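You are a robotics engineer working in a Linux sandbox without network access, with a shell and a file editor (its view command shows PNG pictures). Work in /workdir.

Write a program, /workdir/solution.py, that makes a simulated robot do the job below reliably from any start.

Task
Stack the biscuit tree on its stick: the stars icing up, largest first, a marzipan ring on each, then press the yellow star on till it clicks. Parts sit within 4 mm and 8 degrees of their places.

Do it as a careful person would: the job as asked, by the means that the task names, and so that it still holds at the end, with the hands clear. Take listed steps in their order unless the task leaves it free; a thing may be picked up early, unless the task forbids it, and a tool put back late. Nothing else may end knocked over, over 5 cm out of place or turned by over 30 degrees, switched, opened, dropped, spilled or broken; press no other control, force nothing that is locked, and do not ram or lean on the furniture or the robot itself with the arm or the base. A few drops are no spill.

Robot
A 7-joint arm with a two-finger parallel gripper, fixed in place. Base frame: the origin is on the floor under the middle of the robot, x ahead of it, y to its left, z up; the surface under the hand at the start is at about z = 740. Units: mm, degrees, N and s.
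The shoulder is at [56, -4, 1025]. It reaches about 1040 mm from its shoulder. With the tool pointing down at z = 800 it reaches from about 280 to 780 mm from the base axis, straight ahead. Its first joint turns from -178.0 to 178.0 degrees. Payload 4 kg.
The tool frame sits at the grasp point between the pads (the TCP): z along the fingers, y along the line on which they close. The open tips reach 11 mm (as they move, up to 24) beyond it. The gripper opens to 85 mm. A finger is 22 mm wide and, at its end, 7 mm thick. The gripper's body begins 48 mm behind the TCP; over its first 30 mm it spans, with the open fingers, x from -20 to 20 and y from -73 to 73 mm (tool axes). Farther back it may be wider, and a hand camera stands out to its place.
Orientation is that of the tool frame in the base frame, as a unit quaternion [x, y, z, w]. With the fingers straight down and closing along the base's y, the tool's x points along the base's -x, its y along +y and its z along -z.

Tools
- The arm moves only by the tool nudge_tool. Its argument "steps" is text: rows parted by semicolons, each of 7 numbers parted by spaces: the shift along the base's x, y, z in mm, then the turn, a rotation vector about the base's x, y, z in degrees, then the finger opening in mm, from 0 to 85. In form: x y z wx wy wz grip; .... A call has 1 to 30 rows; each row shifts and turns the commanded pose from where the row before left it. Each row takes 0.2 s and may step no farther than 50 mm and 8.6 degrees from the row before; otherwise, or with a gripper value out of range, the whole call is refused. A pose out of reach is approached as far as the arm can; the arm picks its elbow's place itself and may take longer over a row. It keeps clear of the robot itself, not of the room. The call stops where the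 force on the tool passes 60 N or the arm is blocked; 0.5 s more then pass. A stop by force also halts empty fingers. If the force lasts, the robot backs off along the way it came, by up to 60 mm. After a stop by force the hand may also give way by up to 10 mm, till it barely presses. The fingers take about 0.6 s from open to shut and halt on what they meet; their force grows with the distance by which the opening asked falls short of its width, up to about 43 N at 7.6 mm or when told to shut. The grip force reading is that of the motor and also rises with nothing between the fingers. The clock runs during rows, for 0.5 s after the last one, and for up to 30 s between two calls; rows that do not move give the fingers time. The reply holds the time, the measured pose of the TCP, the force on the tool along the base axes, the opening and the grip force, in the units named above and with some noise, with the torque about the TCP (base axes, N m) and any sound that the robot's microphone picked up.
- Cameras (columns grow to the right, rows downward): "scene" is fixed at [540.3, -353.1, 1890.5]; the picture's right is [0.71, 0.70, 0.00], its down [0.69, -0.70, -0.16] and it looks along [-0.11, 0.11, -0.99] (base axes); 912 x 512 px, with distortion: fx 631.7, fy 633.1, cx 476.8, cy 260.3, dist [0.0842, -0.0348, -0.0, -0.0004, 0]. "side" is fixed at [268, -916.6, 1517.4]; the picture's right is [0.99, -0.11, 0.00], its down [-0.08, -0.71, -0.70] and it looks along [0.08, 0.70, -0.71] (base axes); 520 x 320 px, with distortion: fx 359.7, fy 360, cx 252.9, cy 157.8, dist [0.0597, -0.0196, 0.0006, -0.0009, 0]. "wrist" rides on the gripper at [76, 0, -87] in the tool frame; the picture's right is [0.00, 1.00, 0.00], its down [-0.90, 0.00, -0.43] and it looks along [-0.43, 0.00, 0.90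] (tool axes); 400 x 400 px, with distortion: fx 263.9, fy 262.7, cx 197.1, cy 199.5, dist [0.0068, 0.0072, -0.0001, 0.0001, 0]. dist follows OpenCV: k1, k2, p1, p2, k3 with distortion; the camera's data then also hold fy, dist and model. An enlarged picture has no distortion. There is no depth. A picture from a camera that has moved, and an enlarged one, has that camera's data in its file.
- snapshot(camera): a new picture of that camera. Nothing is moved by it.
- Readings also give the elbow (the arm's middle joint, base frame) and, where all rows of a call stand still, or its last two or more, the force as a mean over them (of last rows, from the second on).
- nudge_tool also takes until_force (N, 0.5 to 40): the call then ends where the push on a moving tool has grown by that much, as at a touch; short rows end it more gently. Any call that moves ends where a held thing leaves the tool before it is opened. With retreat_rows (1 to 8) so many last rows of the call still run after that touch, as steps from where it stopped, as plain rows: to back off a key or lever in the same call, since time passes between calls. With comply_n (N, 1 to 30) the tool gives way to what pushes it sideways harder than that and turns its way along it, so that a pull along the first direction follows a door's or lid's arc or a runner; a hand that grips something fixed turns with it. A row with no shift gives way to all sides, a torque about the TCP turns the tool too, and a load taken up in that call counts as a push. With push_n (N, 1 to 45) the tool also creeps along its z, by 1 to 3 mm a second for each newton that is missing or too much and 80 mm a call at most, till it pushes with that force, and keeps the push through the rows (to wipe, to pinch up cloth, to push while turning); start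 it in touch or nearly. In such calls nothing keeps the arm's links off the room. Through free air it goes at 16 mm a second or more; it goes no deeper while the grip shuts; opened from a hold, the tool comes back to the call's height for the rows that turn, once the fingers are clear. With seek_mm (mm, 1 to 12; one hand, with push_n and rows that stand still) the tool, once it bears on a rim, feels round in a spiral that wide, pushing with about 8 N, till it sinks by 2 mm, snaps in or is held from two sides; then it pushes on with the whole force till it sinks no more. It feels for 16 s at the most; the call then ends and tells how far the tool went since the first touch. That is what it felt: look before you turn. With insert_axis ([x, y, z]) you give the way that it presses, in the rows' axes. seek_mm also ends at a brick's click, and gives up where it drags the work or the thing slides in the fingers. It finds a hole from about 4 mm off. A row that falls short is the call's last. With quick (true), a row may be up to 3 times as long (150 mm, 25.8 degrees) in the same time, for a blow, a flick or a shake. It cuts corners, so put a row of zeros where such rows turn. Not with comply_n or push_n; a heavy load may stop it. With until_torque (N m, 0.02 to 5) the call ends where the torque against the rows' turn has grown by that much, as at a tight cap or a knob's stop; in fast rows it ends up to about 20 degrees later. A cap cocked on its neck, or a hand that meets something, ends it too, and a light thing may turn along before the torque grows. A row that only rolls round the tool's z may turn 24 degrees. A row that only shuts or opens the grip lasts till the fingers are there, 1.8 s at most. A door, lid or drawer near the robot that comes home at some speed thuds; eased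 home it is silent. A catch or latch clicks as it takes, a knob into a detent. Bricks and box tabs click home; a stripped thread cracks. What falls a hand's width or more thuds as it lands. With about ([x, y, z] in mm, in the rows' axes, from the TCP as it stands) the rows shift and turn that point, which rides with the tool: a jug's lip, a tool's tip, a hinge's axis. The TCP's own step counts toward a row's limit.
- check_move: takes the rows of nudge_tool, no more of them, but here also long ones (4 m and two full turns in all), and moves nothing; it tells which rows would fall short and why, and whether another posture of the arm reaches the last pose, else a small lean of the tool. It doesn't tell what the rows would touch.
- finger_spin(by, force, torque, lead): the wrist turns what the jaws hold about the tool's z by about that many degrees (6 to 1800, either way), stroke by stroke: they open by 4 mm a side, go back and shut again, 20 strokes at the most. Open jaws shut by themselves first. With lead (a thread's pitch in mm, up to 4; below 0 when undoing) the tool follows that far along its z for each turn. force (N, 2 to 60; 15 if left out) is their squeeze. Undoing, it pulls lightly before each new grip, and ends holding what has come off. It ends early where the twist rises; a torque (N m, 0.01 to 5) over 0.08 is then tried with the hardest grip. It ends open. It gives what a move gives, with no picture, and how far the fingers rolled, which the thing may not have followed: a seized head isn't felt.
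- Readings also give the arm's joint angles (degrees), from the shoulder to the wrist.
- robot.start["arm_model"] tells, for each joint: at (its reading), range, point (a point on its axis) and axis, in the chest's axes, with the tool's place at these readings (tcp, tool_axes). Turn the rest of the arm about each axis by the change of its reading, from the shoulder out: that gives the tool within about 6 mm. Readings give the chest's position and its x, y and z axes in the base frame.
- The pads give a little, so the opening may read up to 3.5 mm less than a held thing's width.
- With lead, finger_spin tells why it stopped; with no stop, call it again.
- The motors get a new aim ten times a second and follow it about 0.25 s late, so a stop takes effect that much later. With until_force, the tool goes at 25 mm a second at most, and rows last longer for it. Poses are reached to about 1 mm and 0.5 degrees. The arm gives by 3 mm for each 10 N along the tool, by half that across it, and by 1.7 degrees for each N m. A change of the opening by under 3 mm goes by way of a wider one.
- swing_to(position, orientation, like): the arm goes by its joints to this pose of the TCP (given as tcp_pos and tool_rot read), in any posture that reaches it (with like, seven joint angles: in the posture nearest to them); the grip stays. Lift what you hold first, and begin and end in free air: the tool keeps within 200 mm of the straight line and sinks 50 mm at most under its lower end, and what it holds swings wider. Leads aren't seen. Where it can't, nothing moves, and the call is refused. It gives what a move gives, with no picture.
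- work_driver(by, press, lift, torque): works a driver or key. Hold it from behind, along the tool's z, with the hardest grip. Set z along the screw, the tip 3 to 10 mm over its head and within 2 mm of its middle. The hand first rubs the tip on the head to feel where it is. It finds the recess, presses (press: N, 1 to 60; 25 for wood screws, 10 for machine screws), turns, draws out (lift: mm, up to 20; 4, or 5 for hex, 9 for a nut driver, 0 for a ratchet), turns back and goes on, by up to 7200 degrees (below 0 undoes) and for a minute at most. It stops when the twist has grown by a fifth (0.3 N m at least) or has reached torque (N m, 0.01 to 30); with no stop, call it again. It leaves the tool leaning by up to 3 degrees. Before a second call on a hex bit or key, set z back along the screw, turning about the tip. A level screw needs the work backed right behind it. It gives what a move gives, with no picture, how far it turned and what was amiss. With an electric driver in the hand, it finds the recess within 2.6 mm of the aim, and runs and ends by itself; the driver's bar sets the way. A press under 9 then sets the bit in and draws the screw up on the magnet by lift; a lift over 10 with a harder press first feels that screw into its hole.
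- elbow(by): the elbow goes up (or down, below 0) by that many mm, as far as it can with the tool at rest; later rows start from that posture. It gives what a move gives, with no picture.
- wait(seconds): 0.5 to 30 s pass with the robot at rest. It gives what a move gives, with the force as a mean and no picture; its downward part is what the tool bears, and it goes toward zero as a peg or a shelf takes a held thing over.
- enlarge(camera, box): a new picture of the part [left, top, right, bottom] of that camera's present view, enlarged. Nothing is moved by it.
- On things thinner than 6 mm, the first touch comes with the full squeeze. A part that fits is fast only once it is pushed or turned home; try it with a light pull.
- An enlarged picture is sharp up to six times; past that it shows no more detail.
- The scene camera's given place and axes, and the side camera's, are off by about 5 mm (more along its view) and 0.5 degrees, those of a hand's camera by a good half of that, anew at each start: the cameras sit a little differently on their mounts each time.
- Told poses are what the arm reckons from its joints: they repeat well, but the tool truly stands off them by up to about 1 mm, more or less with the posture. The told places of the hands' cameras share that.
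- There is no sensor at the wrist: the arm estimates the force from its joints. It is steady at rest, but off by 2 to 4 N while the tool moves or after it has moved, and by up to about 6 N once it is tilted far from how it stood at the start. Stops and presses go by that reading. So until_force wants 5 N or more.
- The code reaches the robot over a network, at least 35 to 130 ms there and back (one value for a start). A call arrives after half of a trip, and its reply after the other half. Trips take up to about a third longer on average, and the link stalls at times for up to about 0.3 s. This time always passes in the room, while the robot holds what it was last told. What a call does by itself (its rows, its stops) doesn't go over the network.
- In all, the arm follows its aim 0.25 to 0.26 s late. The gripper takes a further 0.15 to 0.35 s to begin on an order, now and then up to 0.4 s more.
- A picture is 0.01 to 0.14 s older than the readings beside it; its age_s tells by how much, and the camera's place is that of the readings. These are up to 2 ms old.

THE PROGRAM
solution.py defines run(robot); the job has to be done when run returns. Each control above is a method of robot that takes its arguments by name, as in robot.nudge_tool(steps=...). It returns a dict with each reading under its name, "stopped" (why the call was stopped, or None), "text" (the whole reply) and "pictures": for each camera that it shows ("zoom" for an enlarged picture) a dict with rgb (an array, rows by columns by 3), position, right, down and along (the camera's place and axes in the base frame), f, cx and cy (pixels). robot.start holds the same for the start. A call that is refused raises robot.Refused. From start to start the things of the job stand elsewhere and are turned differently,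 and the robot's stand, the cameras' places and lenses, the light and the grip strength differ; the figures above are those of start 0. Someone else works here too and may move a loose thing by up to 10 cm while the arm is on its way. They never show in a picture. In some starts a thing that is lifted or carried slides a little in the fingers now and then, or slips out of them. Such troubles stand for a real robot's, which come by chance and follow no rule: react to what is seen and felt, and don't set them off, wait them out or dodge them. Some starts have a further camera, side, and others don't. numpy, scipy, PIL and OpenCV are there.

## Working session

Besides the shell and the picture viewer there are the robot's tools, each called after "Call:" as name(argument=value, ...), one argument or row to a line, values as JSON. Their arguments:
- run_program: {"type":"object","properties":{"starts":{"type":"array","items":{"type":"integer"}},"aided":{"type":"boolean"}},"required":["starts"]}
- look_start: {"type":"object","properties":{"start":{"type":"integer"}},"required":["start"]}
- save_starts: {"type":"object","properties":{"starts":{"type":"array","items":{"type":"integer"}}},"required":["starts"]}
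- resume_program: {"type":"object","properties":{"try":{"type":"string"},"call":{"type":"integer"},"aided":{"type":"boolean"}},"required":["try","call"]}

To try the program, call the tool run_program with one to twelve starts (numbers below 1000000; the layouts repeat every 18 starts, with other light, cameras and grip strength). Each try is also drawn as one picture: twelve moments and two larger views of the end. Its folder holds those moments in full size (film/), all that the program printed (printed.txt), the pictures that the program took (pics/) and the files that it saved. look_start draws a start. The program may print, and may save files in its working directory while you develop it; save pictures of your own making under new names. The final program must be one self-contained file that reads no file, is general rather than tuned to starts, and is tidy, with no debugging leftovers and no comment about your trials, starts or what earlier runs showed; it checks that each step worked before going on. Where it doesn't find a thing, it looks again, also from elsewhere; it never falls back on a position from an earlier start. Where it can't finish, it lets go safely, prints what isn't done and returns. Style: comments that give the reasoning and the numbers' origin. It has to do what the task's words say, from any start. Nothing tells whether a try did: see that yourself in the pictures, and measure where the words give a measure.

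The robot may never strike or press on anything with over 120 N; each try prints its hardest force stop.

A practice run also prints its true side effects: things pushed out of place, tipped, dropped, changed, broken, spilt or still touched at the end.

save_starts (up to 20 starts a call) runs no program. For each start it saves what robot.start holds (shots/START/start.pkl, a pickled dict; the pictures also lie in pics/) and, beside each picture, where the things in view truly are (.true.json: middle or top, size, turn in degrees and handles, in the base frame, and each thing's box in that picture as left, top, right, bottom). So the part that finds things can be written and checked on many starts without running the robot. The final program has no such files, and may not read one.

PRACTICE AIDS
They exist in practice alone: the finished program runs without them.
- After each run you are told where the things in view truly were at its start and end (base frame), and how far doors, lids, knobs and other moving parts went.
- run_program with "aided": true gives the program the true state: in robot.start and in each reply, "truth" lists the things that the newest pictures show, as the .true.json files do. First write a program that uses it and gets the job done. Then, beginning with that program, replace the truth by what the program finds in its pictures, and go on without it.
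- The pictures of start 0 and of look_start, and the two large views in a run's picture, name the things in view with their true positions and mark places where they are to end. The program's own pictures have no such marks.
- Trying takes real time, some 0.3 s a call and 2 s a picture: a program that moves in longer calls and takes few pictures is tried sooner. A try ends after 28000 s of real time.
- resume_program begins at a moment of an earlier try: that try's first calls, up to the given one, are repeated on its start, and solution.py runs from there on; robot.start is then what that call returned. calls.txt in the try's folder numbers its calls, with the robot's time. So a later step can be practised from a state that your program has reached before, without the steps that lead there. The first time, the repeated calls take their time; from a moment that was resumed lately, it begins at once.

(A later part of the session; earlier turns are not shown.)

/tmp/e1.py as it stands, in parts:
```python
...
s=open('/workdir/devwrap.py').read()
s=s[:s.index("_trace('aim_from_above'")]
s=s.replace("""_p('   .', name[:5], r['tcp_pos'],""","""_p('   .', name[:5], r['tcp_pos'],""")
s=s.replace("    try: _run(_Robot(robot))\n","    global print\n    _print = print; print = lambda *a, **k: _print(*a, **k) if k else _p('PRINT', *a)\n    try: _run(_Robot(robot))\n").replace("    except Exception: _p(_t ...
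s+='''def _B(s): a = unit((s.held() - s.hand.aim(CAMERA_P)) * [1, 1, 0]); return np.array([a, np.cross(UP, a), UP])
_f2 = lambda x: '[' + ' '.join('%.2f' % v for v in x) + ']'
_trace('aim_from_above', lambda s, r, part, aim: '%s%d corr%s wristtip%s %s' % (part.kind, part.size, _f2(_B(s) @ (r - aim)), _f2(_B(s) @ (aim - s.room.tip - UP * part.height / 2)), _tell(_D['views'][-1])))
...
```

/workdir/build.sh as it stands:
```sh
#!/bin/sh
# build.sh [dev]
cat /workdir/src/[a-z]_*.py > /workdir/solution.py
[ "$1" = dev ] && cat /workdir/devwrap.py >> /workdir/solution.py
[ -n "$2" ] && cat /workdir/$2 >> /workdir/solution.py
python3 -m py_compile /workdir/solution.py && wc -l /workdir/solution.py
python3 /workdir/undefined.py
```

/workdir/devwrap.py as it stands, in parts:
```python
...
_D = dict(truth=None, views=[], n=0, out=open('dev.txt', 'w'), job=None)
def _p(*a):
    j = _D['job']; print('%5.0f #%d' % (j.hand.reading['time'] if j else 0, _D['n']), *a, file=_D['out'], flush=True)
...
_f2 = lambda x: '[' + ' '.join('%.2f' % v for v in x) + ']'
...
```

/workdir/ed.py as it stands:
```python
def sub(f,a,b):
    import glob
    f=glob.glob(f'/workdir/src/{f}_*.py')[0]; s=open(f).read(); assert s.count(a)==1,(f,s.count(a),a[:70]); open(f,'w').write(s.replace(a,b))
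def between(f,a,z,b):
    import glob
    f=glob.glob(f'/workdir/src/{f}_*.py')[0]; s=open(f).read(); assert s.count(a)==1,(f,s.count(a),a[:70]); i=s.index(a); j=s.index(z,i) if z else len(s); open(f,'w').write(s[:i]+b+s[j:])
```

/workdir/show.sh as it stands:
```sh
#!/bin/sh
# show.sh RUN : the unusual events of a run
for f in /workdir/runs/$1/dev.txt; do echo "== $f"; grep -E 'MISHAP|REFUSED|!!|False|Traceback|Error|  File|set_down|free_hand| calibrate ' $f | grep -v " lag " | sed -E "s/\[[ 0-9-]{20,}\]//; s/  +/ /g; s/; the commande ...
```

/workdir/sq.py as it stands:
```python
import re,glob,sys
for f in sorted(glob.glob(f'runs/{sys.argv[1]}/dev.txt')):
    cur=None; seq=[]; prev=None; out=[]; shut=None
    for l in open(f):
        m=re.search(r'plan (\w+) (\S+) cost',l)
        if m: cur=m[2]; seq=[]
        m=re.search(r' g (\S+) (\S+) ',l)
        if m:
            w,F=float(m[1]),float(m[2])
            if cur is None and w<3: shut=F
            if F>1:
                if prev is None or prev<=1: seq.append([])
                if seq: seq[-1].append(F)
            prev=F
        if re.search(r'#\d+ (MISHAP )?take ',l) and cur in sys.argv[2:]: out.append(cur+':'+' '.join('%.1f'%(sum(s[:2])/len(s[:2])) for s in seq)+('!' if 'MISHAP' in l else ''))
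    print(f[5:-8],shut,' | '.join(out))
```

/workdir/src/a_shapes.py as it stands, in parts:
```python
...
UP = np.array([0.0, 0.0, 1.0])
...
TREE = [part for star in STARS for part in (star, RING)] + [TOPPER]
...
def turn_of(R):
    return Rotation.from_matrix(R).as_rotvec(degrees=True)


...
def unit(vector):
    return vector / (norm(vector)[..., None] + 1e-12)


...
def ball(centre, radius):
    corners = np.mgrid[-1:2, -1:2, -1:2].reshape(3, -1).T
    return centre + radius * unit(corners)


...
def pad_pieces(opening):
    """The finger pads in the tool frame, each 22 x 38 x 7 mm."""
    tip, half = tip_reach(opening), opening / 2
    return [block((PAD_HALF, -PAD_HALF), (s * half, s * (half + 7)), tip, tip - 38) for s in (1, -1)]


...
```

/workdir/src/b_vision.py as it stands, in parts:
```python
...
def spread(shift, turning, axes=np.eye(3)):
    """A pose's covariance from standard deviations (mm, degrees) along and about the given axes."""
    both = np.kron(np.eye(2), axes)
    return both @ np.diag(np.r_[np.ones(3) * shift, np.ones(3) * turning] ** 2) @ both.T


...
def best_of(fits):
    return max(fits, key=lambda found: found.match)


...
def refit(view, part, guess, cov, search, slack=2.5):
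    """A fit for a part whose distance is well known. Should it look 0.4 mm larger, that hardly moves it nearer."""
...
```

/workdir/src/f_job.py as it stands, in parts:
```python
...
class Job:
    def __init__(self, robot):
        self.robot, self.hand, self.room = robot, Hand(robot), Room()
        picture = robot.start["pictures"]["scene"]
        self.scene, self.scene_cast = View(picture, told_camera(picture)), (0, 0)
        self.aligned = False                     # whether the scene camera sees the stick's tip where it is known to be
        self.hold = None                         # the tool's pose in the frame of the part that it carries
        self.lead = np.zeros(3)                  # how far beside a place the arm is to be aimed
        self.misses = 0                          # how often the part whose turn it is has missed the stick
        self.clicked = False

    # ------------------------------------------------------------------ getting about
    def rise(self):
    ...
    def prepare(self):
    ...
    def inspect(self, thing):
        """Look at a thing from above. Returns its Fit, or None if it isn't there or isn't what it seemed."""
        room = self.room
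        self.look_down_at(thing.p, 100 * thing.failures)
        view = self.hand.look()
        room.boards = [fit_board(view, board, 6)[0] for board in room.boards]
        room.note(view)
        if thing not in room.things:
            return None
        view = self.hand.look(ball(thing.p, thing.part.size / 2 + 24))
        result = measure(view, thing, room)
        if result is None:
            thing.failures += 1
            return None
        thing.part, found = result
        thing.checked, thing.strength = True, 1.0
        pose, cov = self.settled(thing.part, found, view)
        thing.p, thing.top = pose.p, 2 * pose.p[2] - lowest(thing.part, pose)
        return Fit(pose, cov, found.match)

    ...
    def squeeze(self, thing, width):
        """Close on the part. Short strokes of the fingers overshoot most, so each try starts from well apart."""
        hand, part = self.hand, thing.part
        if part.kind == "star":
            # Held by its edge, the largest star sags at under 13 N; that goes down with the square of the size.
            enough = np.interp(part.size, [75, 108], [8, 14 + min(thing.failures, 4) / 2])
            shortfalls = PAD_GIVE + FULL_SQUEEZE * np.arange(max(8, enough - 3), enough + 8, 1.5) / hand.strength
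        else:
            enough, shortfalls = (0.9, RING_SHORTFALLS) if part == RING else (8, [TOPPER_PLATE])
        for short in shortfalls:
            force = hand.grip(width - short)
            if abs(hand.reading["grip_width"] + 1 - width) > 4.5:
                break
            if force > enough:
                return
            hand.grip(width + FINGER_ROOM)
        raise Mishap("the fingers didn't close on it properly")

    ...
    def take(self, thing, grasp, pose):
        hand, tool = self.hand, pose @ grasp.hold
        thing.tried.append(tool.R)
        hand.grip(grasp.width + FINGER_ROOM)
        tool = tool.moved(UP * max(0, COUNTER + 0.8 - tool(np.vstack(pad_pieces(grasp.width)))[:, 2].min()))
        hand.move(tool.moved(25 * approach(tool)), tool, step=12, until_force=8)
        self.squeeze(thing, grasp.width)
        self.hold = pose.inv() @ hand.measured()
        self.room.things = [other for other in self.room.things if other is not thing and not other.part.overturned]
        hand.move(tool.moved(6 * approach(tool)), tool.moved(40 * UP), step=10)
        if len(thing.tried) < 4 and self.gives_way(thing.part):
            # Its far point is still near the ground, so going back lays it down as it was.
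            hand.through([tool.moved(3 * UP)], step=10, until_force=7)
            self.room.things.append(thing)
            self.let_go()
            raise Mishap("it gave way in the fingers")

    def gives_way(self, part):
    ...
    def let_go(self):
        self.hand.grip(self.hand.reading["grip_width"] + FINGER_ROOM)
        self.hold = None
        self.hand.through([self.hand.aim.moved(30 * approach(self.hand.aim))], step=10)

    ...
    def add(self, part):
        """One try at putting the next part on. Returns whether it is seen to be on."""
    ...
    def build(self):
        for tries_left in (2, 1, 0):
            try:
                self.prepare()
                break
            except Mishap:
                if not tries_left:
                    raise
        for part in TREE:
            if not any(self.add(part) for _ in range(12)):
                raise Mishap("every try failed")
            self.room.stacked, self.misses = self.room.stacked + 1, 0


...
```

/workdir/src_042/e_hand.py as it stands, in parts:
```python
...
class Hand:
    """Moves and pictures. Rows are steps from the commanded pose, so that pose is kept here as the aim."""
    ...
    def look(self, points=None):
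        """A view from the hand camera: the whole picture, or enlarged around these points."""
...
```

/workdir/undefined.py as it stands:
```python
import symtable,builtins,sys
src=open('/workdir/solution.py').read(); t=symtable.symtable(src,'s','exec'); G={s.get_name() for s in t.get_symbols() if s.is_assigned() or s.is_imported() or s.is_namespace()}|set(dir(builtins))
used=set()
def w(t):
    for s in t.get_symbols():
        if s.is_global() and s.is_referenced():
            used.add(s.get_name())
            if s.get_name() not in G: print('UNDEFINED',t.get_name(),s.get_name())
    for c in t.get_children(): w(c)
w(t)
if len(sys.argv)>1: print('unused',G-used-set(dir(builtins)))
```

```bash
cd /workdir && cp -r src src_043 && python3 - <<'EOF'
from ed import *
sub('f',"""            enough = np.interp(part.size, [75, 108], [8, 14 + min(thing.failures, 4) / 2])
""","""            enough = np.interp(part.size, [75, 108], [8, 14 + min(thing.failures, 4) / 2])
            if not self.gave_way:                # past 0.6 of their strength the force leaps, so try below that first
                enough = min(enough, 0.54 * hand.strength)
""")
sub('f',"""        self.clicked = False

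""","""        self.gave_way = False                    # whether that part has been gripped too lightly once
        self.clicked = False

""")
sub('f',"""            self.room.things.append(thing)
            self.let_go()
            raise""","""            self.room.things.append(thing)
            self.gave_way = True
            self.let_go()
            raise""")
sub('f',"""            thing.failures += 1
            if not self.free_hand""","""            thing.failures += 1
            self.gave_way |= self.hold is not None
            if not self.free_hand""")
sub('f',"self.room.stacked, self.misses = self.room.stacked + 1, 0","self.room.stacked, self.misses, self.gave_way = self.room.stacked + 1, 0, False")
EOF
cat > x_first.py <<'EOF'
def _build(s):
    for _ in range(3):
        try: s.prepare(); break
        except Mishap: pass
    for _ in range(5):
        if s.add(TREE[0]): s.room.stacked = 1; break
Job.build = _build
EOF
./build.sh dev x_first.py
```

```text
1913 /workdir/solution.py
```

Call:
run_program(
  starts=[134,47,39,52,112,114,120,40,116,36],
  aided=true,
)

```text
start 134: the program ran to its end; ended at 135 s after 96 calls; force stops 0; side effects: none; picture: runs/047_start134/film.png
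truly, at the start (base frame, mm): tree stand middle [612.0, -145.0, 834.0], turned -135.0 degrees; star biscuit middle [763.0, -45.0, 763.0], turned -135.0 degrees; marzipan ring middle [494.0, -90.0, 746.0], turned 13.0 degrees; star biscuit middle [410.0, -274.0, 763.0], turned -97.0 degrees; marzipan ring middle [698.0, 252.0, 746.0], turned -40.0 degrees; star biscuit middle [616.0, -329.0, 756.0], turned -149.0 degrees; marzipan ring middle [465.0, -43.0, 746.0], turned -97.0 degrees; star biscuit middle [778.0, 204.0, 754.0], turned 99.0 degrees; marzipan ring middle [322.0, -129.0, 746.0], turned 130.0 degrees; star biscuit middle [234.0, -319.0, 745.0], turned 40.0 degrees; marzipan ring middle [504.0, -200.0, 764.0], turned -23.0 degrees; star biscuit middle [581.0, 0.0, 745.0], turned -146.0 degrees; marzipan ring middle [532.0, -427.0, 746.0], turned 87.0 degrees; star biscuit middle [526.0, 72.0, 745.0], turned -73.0 degrees; marzipan ring middle [416.0, -397.0, 764.0], turned -52.0 degrees; sugar star middle [708.0, -193.0, 763.0], turned 67.0 degrees
truly, at the end (base frame, mm): tree stand middle [612.0, -145.0, 834.0], turned -135.0 degrees; star biscuit middle [611.0, -146.0, 765.0], turned -15.0 degrees; marzipan ring middle [494.0, -90.0, 746.0], turned 13.0 degrees; star biscuit middle [410.0, -274.0, 763.0], turned -97.0 degrees; marzipan ring middle [698.0, 252.0, 746.0], turned -40.0 degrees; star biscuit middle [616.0, -329.0, 756.0], turned -149.0 degrees; marzipan ring middle [465.0, -43.0, 746.0], turned -97.0 degrees; star biscuit middle [778.0, 204.0, 754.0], turned 99.0 degrees; marzipan ring middle [322.0, -129.0, 746.0], turned 130.0 degrees; star biscuit middle [234.0, -319.0, 745.0], turned 40.0 degrees; marzipan ring middle [504.0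, -200.0, 764.0], turned -23.0 degrees; star biscuit middle [581.0, 0.0, 745.0], turned -146.0 degrees; marzipan ring middle [532.0, -427.0, 746.0], turned 87.0 degrees; star biscuit middle [526.0, 72.0, 745.0], turned -73.0 degrees; marzipan ring middle [416.0, -397.0, 764.0], turned -52.0 degrees; sugar star middle [708.0, -193.0, 763.0], turned 67.0 degrees
stacked 1 real 163 cpu 13

start 47: the program ran to its end; ended at 118 s after 83 calls; force stops 0; side effects: none; picture: runs/047_start47/film.png
truly, at the start (base frame, mm): tree stand middle [579.0, -183.0, 834.0], turned -132.0 degrees; star biscuit middle [488.0, -40.0, 745.0], turned -50.0 degrees; marzipan ring middle [685.0, 37.0, 764.0], turned 123.0 degrees; star biscuit middle [213.0, -394.0, 755.0], turned 135.0 degrees; marzipan ring middle [987.0, -5.0, 746.0], turned -11.0 degrees; star biscuit middle [504.0, -399.0, 763.0], turned 141.0 degrees; marzipan ring middle [379.0, -88.0, 746.0], turned 64.0 degrees; star biscuit middle [870.0, -53.0, 763.0], turned -44.0 degrees; marzipan ring middle [290.0, -220.0, 764.0], turned -139.0 degrees; star biscuit middle [303.0, -468.0, 759.0], turned 124.0 degrees; marzipan ring middle [419.0, -487.0, 746.0], turned -82.0 degrees; star biscuit middle [773.0, 138.0, 755.0], turned -103.0 degrees; marzipan ring middle [368.0, -201.0, 764.0], turned -81.0 degrees; star biscuit middle [441.0, -150.0, 745.0], turned -57.0 degrees; marzipan ring middle [182.0, -267.0, 746.0], turned -67.0 degrees; sugar star middle [361.0, -416.0, 781.0], turned -79.0 degrees
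truly, at the end (base frame, mm): tree stand middle [579.0, -183.0, 834.0], turned -132.0 degrees; star biscuit middle [578.0, -183.0, 765.0], turned -15.0 degrees; marzipan ring middle [685.0, 37.0, 764.0], turned 123.0 degrees; star biscuit middle [213.0, -394.0, 755.0], turned 135.0 degrees; marzipan ring middle [987.0, -5.0, 746.0], turned -11.0 degrees; star biscuit middle [504.0, -399.0, 763.0], turned 141.0 degrees; marzipan ring middle [379.0, -88.0, 746.0], turned 64.0 degrees; star biscuit middle [870.0, -53.0, 763.0], turned -44.0 degrees; marzipan ring middle [290.0, -220.0, 764.0], turned -139.0 degrees; star biscuit middle [303.0, -468.0, 759.0], turned 124.0 degrees; marzipan ring middle [419.0, -487.0, 746.0], turned -82.0 degrees; star biscuit middle [773.0, 138.0, 755.0], turned -103.0 degrees; marzipan ring middle [368.0, -201.0, 764.0], turned -81.0 degrees; star biscuit middle [441.0, -150.0, 745.0], turned -57.0 degrees; marzipan ring middle [182.0, -267.0, 746.0], turned -67.0 degrees; sugar star middle [361.0, -416.0, 781.0], turned -79.0 degrees
stacked 1 real 140 cpu 10

start 39: the program ran to its end; ended at 120 s after 91 calls; force stops 0; side effects: none; picture: runs/047_start39/film.png
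truly, at the start (base frame, mm): tree stand middle [625.0, -100.0, 834.0], turned -126.0 degrees; star biscuit middle [779.0, -10.0, 763.0], turned -134.0 degrees; marzipan ring middle [647.0, 197.0, 746.0], turned -90.0 degrees; star biscuit middle [512.0, 7.0, 745.0], turned 142.0 degrees; marzipan ring middle [466.0, -88.0, 746.0], turned 140.0 degrees; star biscuit middle [473.0, -296.0, 763.0], turned 144.0 degrees; marzipan ring middle [730.0, 204.0, 764.0], turned -55.0 degrees; star biscuit middle [846.0, 174.0, 755.0], turned -48.0 degrees; marzipan ring middle [672.0, -224.0, 746.0], turned 103.0 degrees; star biscuit middle [302.0, -338.0, 763.0], turned -148.0 degrees; marzipan ring middle [242.0, -182.0, 746.0], turned -38.0 degrees; star biscuit middle [684.0, 98.0, 763.0], turned -145.0 degrees; marzipan ring middle [345.0, -252.0, 764.0], turned 73.0 degrees; star biscuit middle [868.0, -103.0, 745.0], turned 77.0 degrees; marzipan ring middle [426.0, -377.0, 764.0], turned 36.0 degrees; sugar star middle [608.0, -342.0, 763.0], turned -146.0 degrees
truly, at the end (base frame, mm): tree stand middle [625.0, -100.0, 834.0], turned -126.0 degrees; star biscuit middle [626.0, -101.0, 765.0], turned -165.0 degrees; marzipan ring middle [647.0, 197.0, 746.0], turned -90.0 degrees; star biscuit middle [512.0, 7.0, 745.0], turned 142.0 degrees; marzipan ring middle [466.0, -88.0, 746.0], turned 140.0 degrees; star biscuit middle [473.0, -296.0, 763.0], turned 144.0 degrees; marzipan ring middle [730.0, 204.0, 764.0], turned -55.0 degrees; star biscuit middle [846.0, 174.0, 755.0], turned -48.0 degrees; marzipan ring middle [672.0, -224.0, 746.0], turned 103.0 degrees; star biscuit middle [302.0, -338.0, 763.0], turned -148.0 degrees; marzipan ring middle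 [242.0, -182.0, 746.0], turned -38.0 degrees; star biscuit middle [684.0, 98.0, 763.0], turned -145.0 degrees; marzipan ring middle [345.0, -252.0, 764.0], turned 73.0 degrees; star biscuit middle [868.0, -103.0, 745.0], turned 77.0 degrees; marzipan ring middle [426.0, -377.0, 764.0], turned 36.0 degrees; sugar star middle [608.0, -342.0, 763.0], turned -146.0 degrees
stacked 1 real 143 cpu 13

start 52: the program ran to its end; ended at 131 s after 97 calls; force stops 0; side effects: none; picture: runs/047_start52/film.png
truly, at the start (base frame, mm): tree stand middle [576.0, -322.0, 834.0], turned -135.0 degrees; star biscuit middle [723.0, -164.0, 763.0], turned 50.0 degrees; marzipan ring middle [530.0, -199.0, 751.0], turned 103.0 degrees; star biscuit middle [435.0, -474.0, 763.0], turned 55.0 degrees; marzipan ring middle [663.0, -113.0, 764.0], turned -17.0 degrees; star biscuit middle [592.0, -514.0, 755.0], turned -114.0 degrees; marzipan ring middle [544.0, -41.0, 746.0], turned -155.0 degrees; star biscuit middle [817.0, -31.0, 745.0], turned -134.0 degrees; marzipan ring middle [525.0, -437.0, 764.0], turned 83.0 degrees; star biscuit middle [314.0, -607.0, 745.0], turned -34.0 degrees; marzipan ring middle [526.0, -585.0, 746.0], turned 74.0 degrees; star biscuit middle [885.0, -250.0, 745.0], turned -74.0 degrees; marzipan ring middle [328.0, -512.0, 764.0], turned 9.0 degrees; star biscuit middle [440.0, -208.0, 745.0], turned -53.0 degrees; marzipan ring middle [491.0, -262.0, 746.0], turned -71.0 degrees; sugar star middle [246.0, -525.0, 763.0], turned 177.0 degrees
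truly, at the end (base frame, mm): tree stand middle [636.0, -354.0, 834.0], turned -136.0 degrees; star biscuit middle [636.0, -354.0, 765.0], turned 15.0 degrees; marzipan ring middle [530.0, -199.0, 751.0], turned 103.0 degrees; star biscuit middle [435.0, -474.0, 763.0], turned 55.0 degrees; marzipan ring middle [663.0, -113.0, 764.0], turned -17.0 degrees; star biscuit middle [592.0, -514.0, 755.0], turned -114.0 degrees; marzipan ring middle [544.0, -41.0, 746.0], turned -155.0 degrees; star biscuit middle [817.0, -31.0, 745.0], turned -134.0 degrees; marzipan ring middle [525.0, -437.0, 764.0], turned 83.0 degrees; star biscuit middle [314.0, -607.0, 745.0], turned -34.0 degrees; marzipan ring middle [526.0, -585.0, 746.0], turned 74.0 degrees; star biscuit middle [885.0, -250.0, 745.0], turned -74.0 degrees; marzipan ring middle [328.0, -512.0, 764.0], turned 9.0 degrees; star biscuit middle [440.0, -208.0, 745.0], turned -53.0 degrees; marzipan ring middle [491.0, -262.0, 746.0], turned -71.0 degrees; sugar star middle [246.0, -525.0, 763.0], turned 177.0 degrees
stacked 1 real 148 cpu 10

start 112: the program ran to its end; ended at 182 s after 132 calls; force stops 0; side effects: none; picture: runs/047_start112/film.png
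truly, at the start (base frame, mm): tree stand middle [541.0, -293.0, 834.0], turned -136.0 degrees; star biscuit middle [732.0, -258.0, 760.0], turned -57.0 degrees; marzipan ring middle [704.0, 66.0, 746.0], turned 162.0 degrees; star biscuit middle [473.0, -149.0, 745.0], turned -135.0 degrees; marzipan ring middle [809.0, -52.0, 746.0], turned 11.0 degrees; star biscuit middle [338.0, -307.0, 758.0], turned 83.0 degrees; marzipan ring middle [791.0, -124.0, 764.0], turned 34.0 degrees; star biscuit middle [645.0, -33.0, 763.0], turned -43.0 degrees; marzipan ring middle [584.0, -191.0, 746.0], turned -128.0 degrees; star biscuit middle [315.0, -654.0, 754.0], turned 18.0 degrees; marzipan ring middle [147.0, -358.0, 746.0], turned 74.0 degrees; star biscuit middle [667.0, -364.0, 745.0], turned -86.0 degrees; marzipan ring middle [398.0, -391.0, 764.0], turned -140.0 degrees; star biscuit middle [608.0, 58.0, 757.0], turned 146.0 degrees; marzipan ring middle [170.0, -433.0, 746.0], turned 68.0 degrees; sugar star middle [582.0, -402.0, 763.0], turned 55.0 degrees
truly, at the end (base frame, mm): tree stand middle [541.0, -293.0, 834.0], turned -136.0 degrees; star biscuit middle [540.0, -294.0, 765.0], turned -45.0 degrees; marzipan ring middle [704.0, 66.0, 746.0], turned 162.0 degrees; star biscuit middle [473.0, -149.0, 745.0], turned -135.0 degrees; marzipan ring middle [809.0, -52.0, 746.0], turned 11.0 degrees; star biscuit middle [338.0, -307.0, 758.0], turned 83.0 degrees; marzipan ring middle [791.0, -124.0, 764.0], turned 34.0 degrees; star biscuit middle [645.0, -33.0, 763.0], turned -43.0 degrees; marzipan ring middle [584.0, -191.0, 746.0], turned -128.0 degrees; star biscuit middle [315.0, -654.0, 754.0], turned 18.0 degrees; marzipan ring middle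 [147.0, -358.0, 746.0], turned 74.0 degrees; star biscuit middle [667.0, -364.0, 745.0], turned -86.0 degrees; marzipan ring middle [398.0, -391.0, 764.0], turned -140.0 degrees; star biscuit middle [608.0, 58.0, 757.0], turned 146.0 degrees; marzipan ring middle [170.0, -433.0, 746.0], turned 68.0 degrees; sugar star middle [582.0, -402.0, 763.0], turned 55.0 degrees
stacked 1 real 207 cpu 14

start 114: the program ran to its end; ended at 123 s after 95 calls; force stops 0; side effects: none; picture: runs/047_start114/film.png
truly, at the start (base frame, mm): tree stand middle [612.0, -216.0, 834.0], turned -135.0 degrees; star biscuit middle [763.0, -115.0, 763.0], turned -135.0 degrees; marzipan ring middle [945.0, -34.0, 746.0], turned -91.0 degrees; star biscuit middle [323.0, -385.0, 763.0], turned -144.0 degrees; marzipan ring middle [723.0, -243.0, 746.0], turned -67.0 degrees; star biscuit middle [554.0, -493.0, 755.0], turned -69.0 degrees; marzipan ring middle [692.0, -45.0, 764.0], turned -34.0 degrees; star biscuit middle [726.0, 118.0, 763.0], turned 113.0 degrees; marzipan ring middle [534.0, -134.0, 746.0], turned 161.0 degrees; star biscuit middle [405.0, -554.0, 761.0], turned 58.0 degrees; marzipan ring middle [474.0, -149.0, 746.0], turned 36.0 degrees; star biscuit middle [568.0, -72.0, 745.0], turned 161.0 degrees; marzipan ring middle [368.0, -137.0, 746.0], turned 56.0 degrees; star biscuit middle [843.0, -197.0, 745.0], turned -86.0 degrees; marzipan ring middle [394.0, -290.0, 764.0], turned 117.0 degrees; sugar star middle [685.0, -151.0, 763.0], turned -39.0 degrees
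truly, at the end (base frame, mm): tree stand middle [612.0, -216.0, 834.0], turned -135.0 degrees; star biscuit middle [611.0, -216.0, 765.0], turned -165.0 degrees; marzipan ring middle [945.0, -34.0, 746.0], turned -91.0 degrees; star biscuit middle [323.0, -385.0, 763.0], turned -144.0 degrees; marzipan ring middle [723.0, -243.0, 746.0], turned -67.0 degrees; star biscuit middle [554.0, -493.0, 755.0], turned -69.0 degrees; marzipan ring middle [692.0, -45.0, 764.0], turned -34.0 degrees; star biscuit middle [726.0, 118.0, 763.0], turned 113.0 degrees; marzipan ring middle [534.0, -134.0, 746.0], turned 161.0 degrees; star biscuit middle [405.0, -554.0, 761.0], turned 58.0 degrees; marzipan ring middle [474.0, -149.0, 746.0], turned 36.0 degrees; star biscuit middle [568.0, -72.0, 745.0], turned 161.0 degrees; marzipan ring middle [368.0, -137.0, 746.0], turned 56.0 degrees; star biscuit middle [843.0, -197.0, 745.0], turned -86.0 degrees; marzipan ring middle [394.0, -290.0, 764.0], turned 117.0 degrees; sugar star middle [685.0, -151.0, 763.0], turned -39.0 degrees
stacked 1 real 150 cpu 13

start 120: the program ran to its end; ended at 119 s after 89 calls; force stops 0; side effects: none; picture: runs/047_start120/film.png
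truly, at the start (base frame, mm): tree stand middle [542.0, -258.0, 834.0], turned -134.0 degrees; star biscuit middle [677.0, -348.0, 745.0], turned -129.0 degrees; marzipan ring middle [682.0, -127.0, 764.0], turned 129.0 degrees; star biscuit middle [314.0, -405.0, 763.0], turned -113.0 degrees; marzipan ring middle [355.0, -154.0, 746.0], turned 75.0 degrees; star biscuit middle [516.0, -503.0, 745.0], turned -94.0 degrees; marzipan ring middle [647.0, 119.0, 746.0], turned 82.0 degrees; star biscuit middle [752.0, -202.0, 763.0], turned -93.0 degrees; marzipan ring middle [561.0, -113.0, 746.0], turned -12.0 degrees; star biscuit middle [377.0, -553.0, 763.0], turned 67.0 degrees; marzipan ring middle [253.0, -258.0, 746.0], turned -167.0 degrees; star biscuit middle [748.0, 92.0, 745.0], turned 131.0 degrees; marzipan ring middle [486.0, -102.0, 746.0], turned -48.0 degrees; star biscuit middle [846.0, 13.0, 745.0], turned -76.0 degrees; marzipan ring middle [177.0, -330.0, 746.0], turned 164.0 degrees; sugar star middle [500.0, -141.0, 763.0], turned 52.0 degrees
truly, at the end (base frame, mm): tree stand middle [542.0, -258.0, 834.0], turned -134.0 degrees; star biscuit middle [542.0, -257.0, 765.0], turned -105.0 degrees; marzipan ring middle [682.0, -127.0, 764.0], turned 129.0 degrees; star biscuit middle [314.0, -405.0, 763.0], turned -113.0 degrees; marzipan ring middle [355.0, -154.0, 746.0], turned 75.0 degrees; star biscuit middle [516.0, -503.0, 745.0], turned -94.0 degrees; marzipan ring middle [647.0, 119.0, 746.0], turned 82.0 degrees; star biscuit middle [752.0, -202.0, 763.0], turned -93.0 degrees; marzipan ring middle [561.0, -113.0, 746.0], turned -12.0 degrees; star biscuit middle [377.0, -553.0, 763.0], turned 67.0 degrees; marzipan ring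 middle [253.0, -258.0, 746.0], turned -167.0 degrees; star biscuit middle [748.0, 92.0, 745.0], turned 131.0 degrees; marzipan ring middle [486.0, -102.0, 746.0], turned -48.0 degrees; star biscuit middle [846.0, 13.0, 745.0], turned -76.0 degrees; marzipan ring middle [177.0, -330.0, 746.0], turned 164.0 degrees; sugar star middle [500.0, -141.0, 763.0], turned 52.0 degrees
stacked 1 real 151 cpu 12

start 40: the program ran to its end; ended at 198 s after 137 calls; force stops 0; side effects: none; picture: runs/047_start40/film.png
truly, at the start (base frame, mm): tree stand middle [541.0, -293.0, 834.0], turned -136.0 degrees; star biscuit middle [732.0, -258.0, 760.0], turned -57.0 degrees; marzipan ring middle [704.0, 66.0, 746.0], turned 162.0 degrees; star biscuit middle [473.0, -149.0, 745.0], turned -135.0 degrees; marzipan ring middle [809.0, -52.0, 746.0], turned 11.0 degrees; star biscuit middle [338.0, -307.0, 758.0], turned 83.0 degrees; marzipan ring middle [791.0, -124.0, 764.0], turned 34.0 degrees; star biscuit middle [645.0, -33.0, 763.0], turned -43.0 degrees; marzipan ring middle [584.0, -191.0, 746.0], turned -129.0 degrees; star biscuit middle [315.0, -654.0, 754.0], turned 18.0 degrees; marzipan ring middle [147.0, -358.0, 746.0], turned 74.0 degrees; star biscuit middle [667.0, -364.0, 745.0], turned -86.0 degrees; marzipan ring middle [398.0, -391.0, 764.0], turned -140.0 degrees; star biscuit middle [608.0, 58.0, 757.0], turned 146.0 degrees; marzipan ring middle [170.0, -433.0, 746.0], turned 68.0 degrees; sugar star middle [582.0, -402.0, 763.0], turned 55.0 degrees
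truly, at the end (base frame, mm): tree stand middle [541.0, -293.0, 834.0], turned -136.0 degrees; star biscuit middle [541.0, -293.0, 765.0], turned 0.0 degrees; marzipan ring middle [704.0, 66.0, 746.0], turned 162.0 degrees; star biscuit middle [473.0, -149.0, 745.0], turned -135.0 degrees; marzipan ring middle [809.0, -52.0, 746.0], turned 11.0 degrees; star biscuit middle [338.0, -307.0, 758.0], turned 83.0 degrees; marzipan ring middle [791.0, -124.0, 764.0], turned 34.0 degrees; star biscuit middle [645.0, -33.0, 763.0], turned -43.0 degrees; marzipan ring middle [584.0, -191.0, 746.0], turned -129.0 degrees; star biscuit middle [315.0, -654.0, 754.0], turned 18.0 degrees; marzipan ring middle [147.0, -358.0, 746.0], turned 74.0 degrees; star biscuit middle [667.0, -364.0, 745.0], turned -86.0 degrees; marzipan ring middle [398.0, -391.0, 764.0], turned -140.0 degrees; star biscuit middle [608.0, 58.0, 757.0], turned 146.0 degrees; marzipan ring middle [170.0, -433.0, 746.0], turned 68.0 degrees; sugar star middle [582.0, -402.0, 763.0], turned 55.0 degrees
stacked 1 real 222 cpu 18

start 116: the program ran to its end; ended at 121 s after 86 calls; force stops 0; side effects: none; picture: runs/047_start116/film.png
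truly, at the start (base frame, mm): tree stand middle [612.0, -145.0, 834.0], turned -135.0 degrees; star biscuit middle [763.0, -45.0, 763.0], turned -135.0 degrees; marzipan ring middle [494.0, -90.0, 746.0], turned 13.0 degrees; star biscuit middle [410.0, -274.0, 763.0], turned -97.0 degrees; marzipan ring middle [698.0, 252.0, 746.0], turned -40.0 degrees; star biscuit middle [616.0, -329.0, 756.0], turned -149.0 degrees; marzipan ring middle [465.0, -43.0, 746.0], turned -97.0 degrees; star biscuit middle [778.0, 204.0, 754.0], turned 99.0 degrees; marzipan ring middle [322.0, -129.0, 746.0], turned 130.0 degrees; star biscuit middle [234.0, -319.0, 745.0], turned 40.0 degrees; marzipan ring middle [504.0, -200.0, 764.0], turned -23.0 degrees; star biscuit middle [581.0, 0.0, 745.0], turned -146.0 degrees; marzipan ring middle [532.0, -427.0, 746.0], turned 87.0 degrees; star biscuit middle [526.0, 72.0, 745.0], turned -73.0 degrees; marzipan ring middle [416.0, -397.0, 764.0], turned -52.0 degrees; sugar star middle [708.0, -193.0, 763.0], turned 67.0 degrees
truly, at the end (base frame, mm): tree stand middle [612.0, -145.0, 834.0], turned -135.0 degrees; star biscuit middle [611.0, -144.0, 765.0], turned -165.0 degrees; marzipan ring middle [494.0, -90.0, 746.0], turned 13.0 degrees; star biscuit middle [410.0, -274.0, 763.0], turned -97.0 degrees; marzipan ring middle [698.0, 252.0, 746.0], turned -40.0 degrees; star biscuit middle [616.0, -329.0, 756.0], turned -149.0 degrees; marzipan ring middle [465.0, -43.0, 746.0], turned -97.0 degrees; star biscuit middle [778.0, 204.0, 754.0], turned 99.0 degrees; marzipan ring middle [322.0, -129.0, 746.0], turned 130.0 degrees; star biscuit middle [234.0, -319.0, 745.0], turned 40.0 degrees; marzipan ring middle [504.0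, -200.0, 764.0], turned -23.0 degrees; star biscuit middle [581.0, 0.0, 745.0], turned -146.0 degrees; marzipan ring middle [532.0, -427.0, 746.0], turned 87.0 degrees; star biscuit middle [526.0, 72.0, 745.0], turned -73.0 degrees; marzipan ring middle [416.0, -397.0, 764.0], turned -52.0 degrees; sugar star middle [708.0, -193.0, 763.0], turned 67.0 degrees
stacked 1 real 141 cpu 12

start 36: the program ran to its end; ended at 268 s after 159 calls; force stops 0; side effects: none; picture: runs/047_start36/film.png
truly, at the start (base frame, mm): tree stand middle [581.0, -171.0, 834.0], turned -133.0 degrees; star biscuit middle [693.0, 188.0, 759.0], turned 152.0 degrees; marzipan ring middle [579.0, 142.0, 746.0], turned -81.0 degrees; star biscuit middle [238.0, -354.0, 755.0], turned 146.0 degrees; marzipan ring middle [563.0, -264.0, 746.0], turned -74.0 degrees; star biscuit middle [595.0, -459.0, 745.0], turned 164.0 degrees; marzipan ring middle [861.0, 36.0, 746.0], turned 78.0 degrees; star biscuit middle [685.0, -55.0, 763.0], turned 11.0 degrees; marzipan ring middle [341.0, -267.0, 764.0], turned -77.0 degrees; star biscuit middle [462.0, -515.0, 745.0], turned -29.0 degrees; marzipan ring middle [474.0, -102.0, 746.0], turned -86.0 degrees; star biscuit middle [858.0, -54.0, 761.0], turned -135.0 degrees; marzipan ring middle [373.0, -211.0, 764.0], turned -168.0 degrees; star biscuit middle [757.0, -199.0, 745.0], turned -79.0 degrees; marzipan ring middle [323.0, -125.0, 746.0], turned -148.0 degrees; sugar star middle [650.0, -266.0, 763.0], turned 59.0 degrees
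truly, at the end (base frame, mm): tree stand middle [581.0, -171.0, 834.0], turned -133.0 degrees; star biscuit middle [581.0, -171.0, 765.0], turned 105.0 degrees; marzipan ring middle [579.0, 142.0, 746.0], turned -81.0 degrees; star biscuit middle [238.0, -354.0, 755.0], turned 146.0 degrees; marzipan ring middle [563.0, -264.0, 746.0], turned -74.0 degrees; star biscuit middle [595.0, -459.0, 745.0], turned 164.0 degrees; marzipan ring middle [861.0, 36.0, 746.0], turned 78.0 degrees; star biscuit middle [685.0, -55.0, 763.0], turned 11.0 degrees; marzipan ring middle [341.0, -267.0, 764.0], turned -77.0 degrees; star biscuit middle [462.0, -515.0, 745.0], turned -29.0 degrees; marzipan ring middle [474.0, -102.0, 746.0], turned -86.0 degrees; star biscuit middle [869.0, -66.0, 755.0], turned -135.0 degrees; marzipan ring middle [373.0, -211.0, 764.0], turned -168.0 degrees; star biscuit middle [757.0, -199.0, 745.0], turned -79.0 degrees; marzipan ring middle [323.0, -125.0, 746.0], turned -148.0 degrees; sugar star middle [650.0, -266.0, 763.0], turned 59.0 degrees
stacked 1 real 304 cpu 25
```

```bash
cd /workdir && python3 sq.py '047*' 108; python3 sg.py '047*' 108; ./show.sh '047*' 170 | grep -vE "free_hand|add False|calibrate|heard: snap|REFUSED|sees_seated False|The tree is"
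```

```text
047_start112 16.8 108:7.9 9.8 10.2 12.2! | 108:10.2 12.3 12.2 14.4 16.5
047_start114 18.2 108:8.3 10.8 10.2 12.8
047_start116 16.8 108:9.9 12.3
047_start120 17.4 108:9.4 12.2
047_start134 18.3 108:8.6 11.4 11.1 13.4
047_start36 16.3 108:10.8! | 108:11.6 | 108:15.5 | 108:15.1
047_start39 18.4 108:10.6 10.8 12.6
047_start40 19.8 108:9.9 12.6 12.6 15.3! | 108:10.5 12.7 12.8 15.4
047_start47 17.4 108:12.2
047_start52 15.9 108:12.0
047_start112 s108 lean 25 n5 F16.0 t0 15.1 out 0.8 dz 0.3 t1 15.0 [0.3, 0.3, 0.3, 0.3]
047_start36 s108 lean 20 n1 F11.5 t0 13.6 out 0.6 dz 0.3 t1 13.6 []
047_start52 s108 lean 20 n1 F11.9 t0 0.2 out 0.6 dz 0.3 t1 0.1 [0.1, 0.1, 0.1, 0.1]
047_start40 s108 lean 20 n4 F15.0 t0 14.5 out 0.5 dz 0.7 t1 14.4 [0.3, 0.5, 0.2, 0.2]
047_start47 s108 lean 20 n1 F12.3 t0 0.1 out 0.4 dz 0.2 t1 0.1 [0.2, 0.1, 0.2, 0.1]
047_start36 s108 lean 20 n1 F15.3 t0 0.2 out 0.4 dz 0.2 t1 0.2 [0.2, 0.3, 0.3, 0.3]
047_start116 s108 lean 20 n2 F11.7 t0 0.1 out 0.4 dz 0.7 t1 0.1 [0.1, 0.1, 0.1, 0.1]
047_start134 s108 lean 20 n4 F13.1 t0 0.3 out 0.3 dz 0.2 t1 0.2 [6.1, 0.0, 0.1, 0.1]
047_start114 s108 lean 20 n4 F13.0 t0 0.1 out 0.3 dz -0.0 t1 0.1 [0.2, 0.1, 0.1, 0.1]
047_start120 s108 lean 20 n2 F12.2 t0 0.2 out 0.1 dz 0.1 t1 0.1 [0.1, 0.1, 0.0, 0.0]
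047_start39 s108 lean 20 n3 F12.4 t0 0.3 out -0.1 dz 0.1 t1 0.2 [0.2, 0.2, 0.3, 0.2]
== /workdir/runs/047_start112/dev.txt
 102 #62 MISHAP take it gave way in the fingers | 20_sight_0 green n6 m0.73 p[ 725.4 -253.8 782.4] d[ 3.1 -4.4 0.7] tilt45.4 ERR[-2.6 0.2 2.4] t45
== /workdir/runs/047_start114/dev.txt
== /workdir/runs/047_start116/dev.txt
== /workdir/runs/047_start120/dev.txt
== /workdir/runs/047_start134/dev.txt
== /workdir/runs/047_start36/dev.txt
 98 #58 MISHAP take the fingers didn't close on it properly | 19_reach_for_0 green n2 m0.98 p[693.2 187.7 759.2] d[ 1.3 -0.4 -0.2] tilt17.8 ERR[ 0.2 -0.3 0.2] t18
 139 #78 MISHAP sight it can't be made out in the fingers | 25_sight_0 green n8 m0.09 p[ 583.7 -160.1 944.3] d[ 1.9 4.4 -11.3] tilt27.4 ERR[ -0.3 -12.1 3.3] t62 baked n2 
 139 #78 MISHAP over_tip it can't be made out in the fingers | 25_sight_0 green n8 m0.09 p[ 583.7 -160.1 944.3] d[ 1.9 4.4 -11.3] tilt27.4 ERR[ -0.3 -12.1 3.3] t62 baked 
 154 #83 set_down None
 215 #109 set_down None
== /workdir/runs/047_start39/dev.txt
== /workdir/runs/047_start40/dev.txt
 101 #61 . nudge [696.9, -244.0, 830.2] F [2.2, -0.2, -1.8] g 50.1 0.0 !! stopped in row 5: the held thing left the tool
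 103 #61 MISHAP take a move was cut short (stopped in row 5: the held thing left the tool) | 21_reach_for_0 green n2 m0.97 p[ 731.5 -258.3 759.7] d[ 1.2 -0.7 -0.3] tilt16
 103 #62 MISHAP sight it slipped out of the fingers | 22_sight_0 green n1 m0.05 p[ 732.1 -258.3 796.7] d[ 0.2 0.1 -4.3] tilt17.8 ERR[-9.9 2.7 38.7] t14
== /workdir/runs/047_start47/dev.txt
== /workdir/runs/047_start52/dev.txt
```

```bash
cd /workdir && cat > x_tilt.py <<'EOF'
class _Done(BaseException): pass
_tk = Job.take
def _take(s, thing, grasp, pose):
    _D['pose'] = pose; _D['part'] = thing.part
    tool = pose @ grasp.hold
    _p('TAKE axis in tool', _f2(tool.R.T @ pose.R[:, 2]), 'up in tool', _f2(tool.R[2]), 'pad low %.1f' % tool(np.vstack(pad_pieces(grasp.width)))[:, 2].min(), 'tool-star', _f2(tool.p - pose.p))
    return _tk(s, thing, grasp, pose)
Job.take = _take
_gr = Hand.grip
def _grip(h, opening):
    F = _gr(h, opening)
    if _tb.extract_stack()[-2].name == 'squeeze':
        pose = _D['pose']; v = h.look(ball(pose.p, 66))
        f = best_of(refit(v, _D['part'], pose, spread([3, 3, 3], 3), s) for s in (0, 10))
        u = unit((pose.p - h.aim.p) * [1, 1, 0]); B = np.array([u, np.cross(UP, u), UP])
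        _p('STROKE %.1f F %.1f w %.1f' % (opening, F, h.reading['grip_width']), 'd', _f2(B @ (f.pose.p - pose.p)), 'rot', _f2(B @ turn_of(f.pose.R @ pose.R.T)), 'm %.2f' % f.match)
    return F
Hand.grip = _grip
def _thread(s, part): raise _Done()
Job.thread = _thread
def _build(s):
    for _ in range(3):
        try: s.prepare(); break
        except Mishap: pass
    try:
        for _ in range(5): s.add(TREE[0])
    except _Done: pass
Job.build = _build
EOF
./build.sh dev x_tilt.py
```

```text
1934 /workdir/solution.py
```

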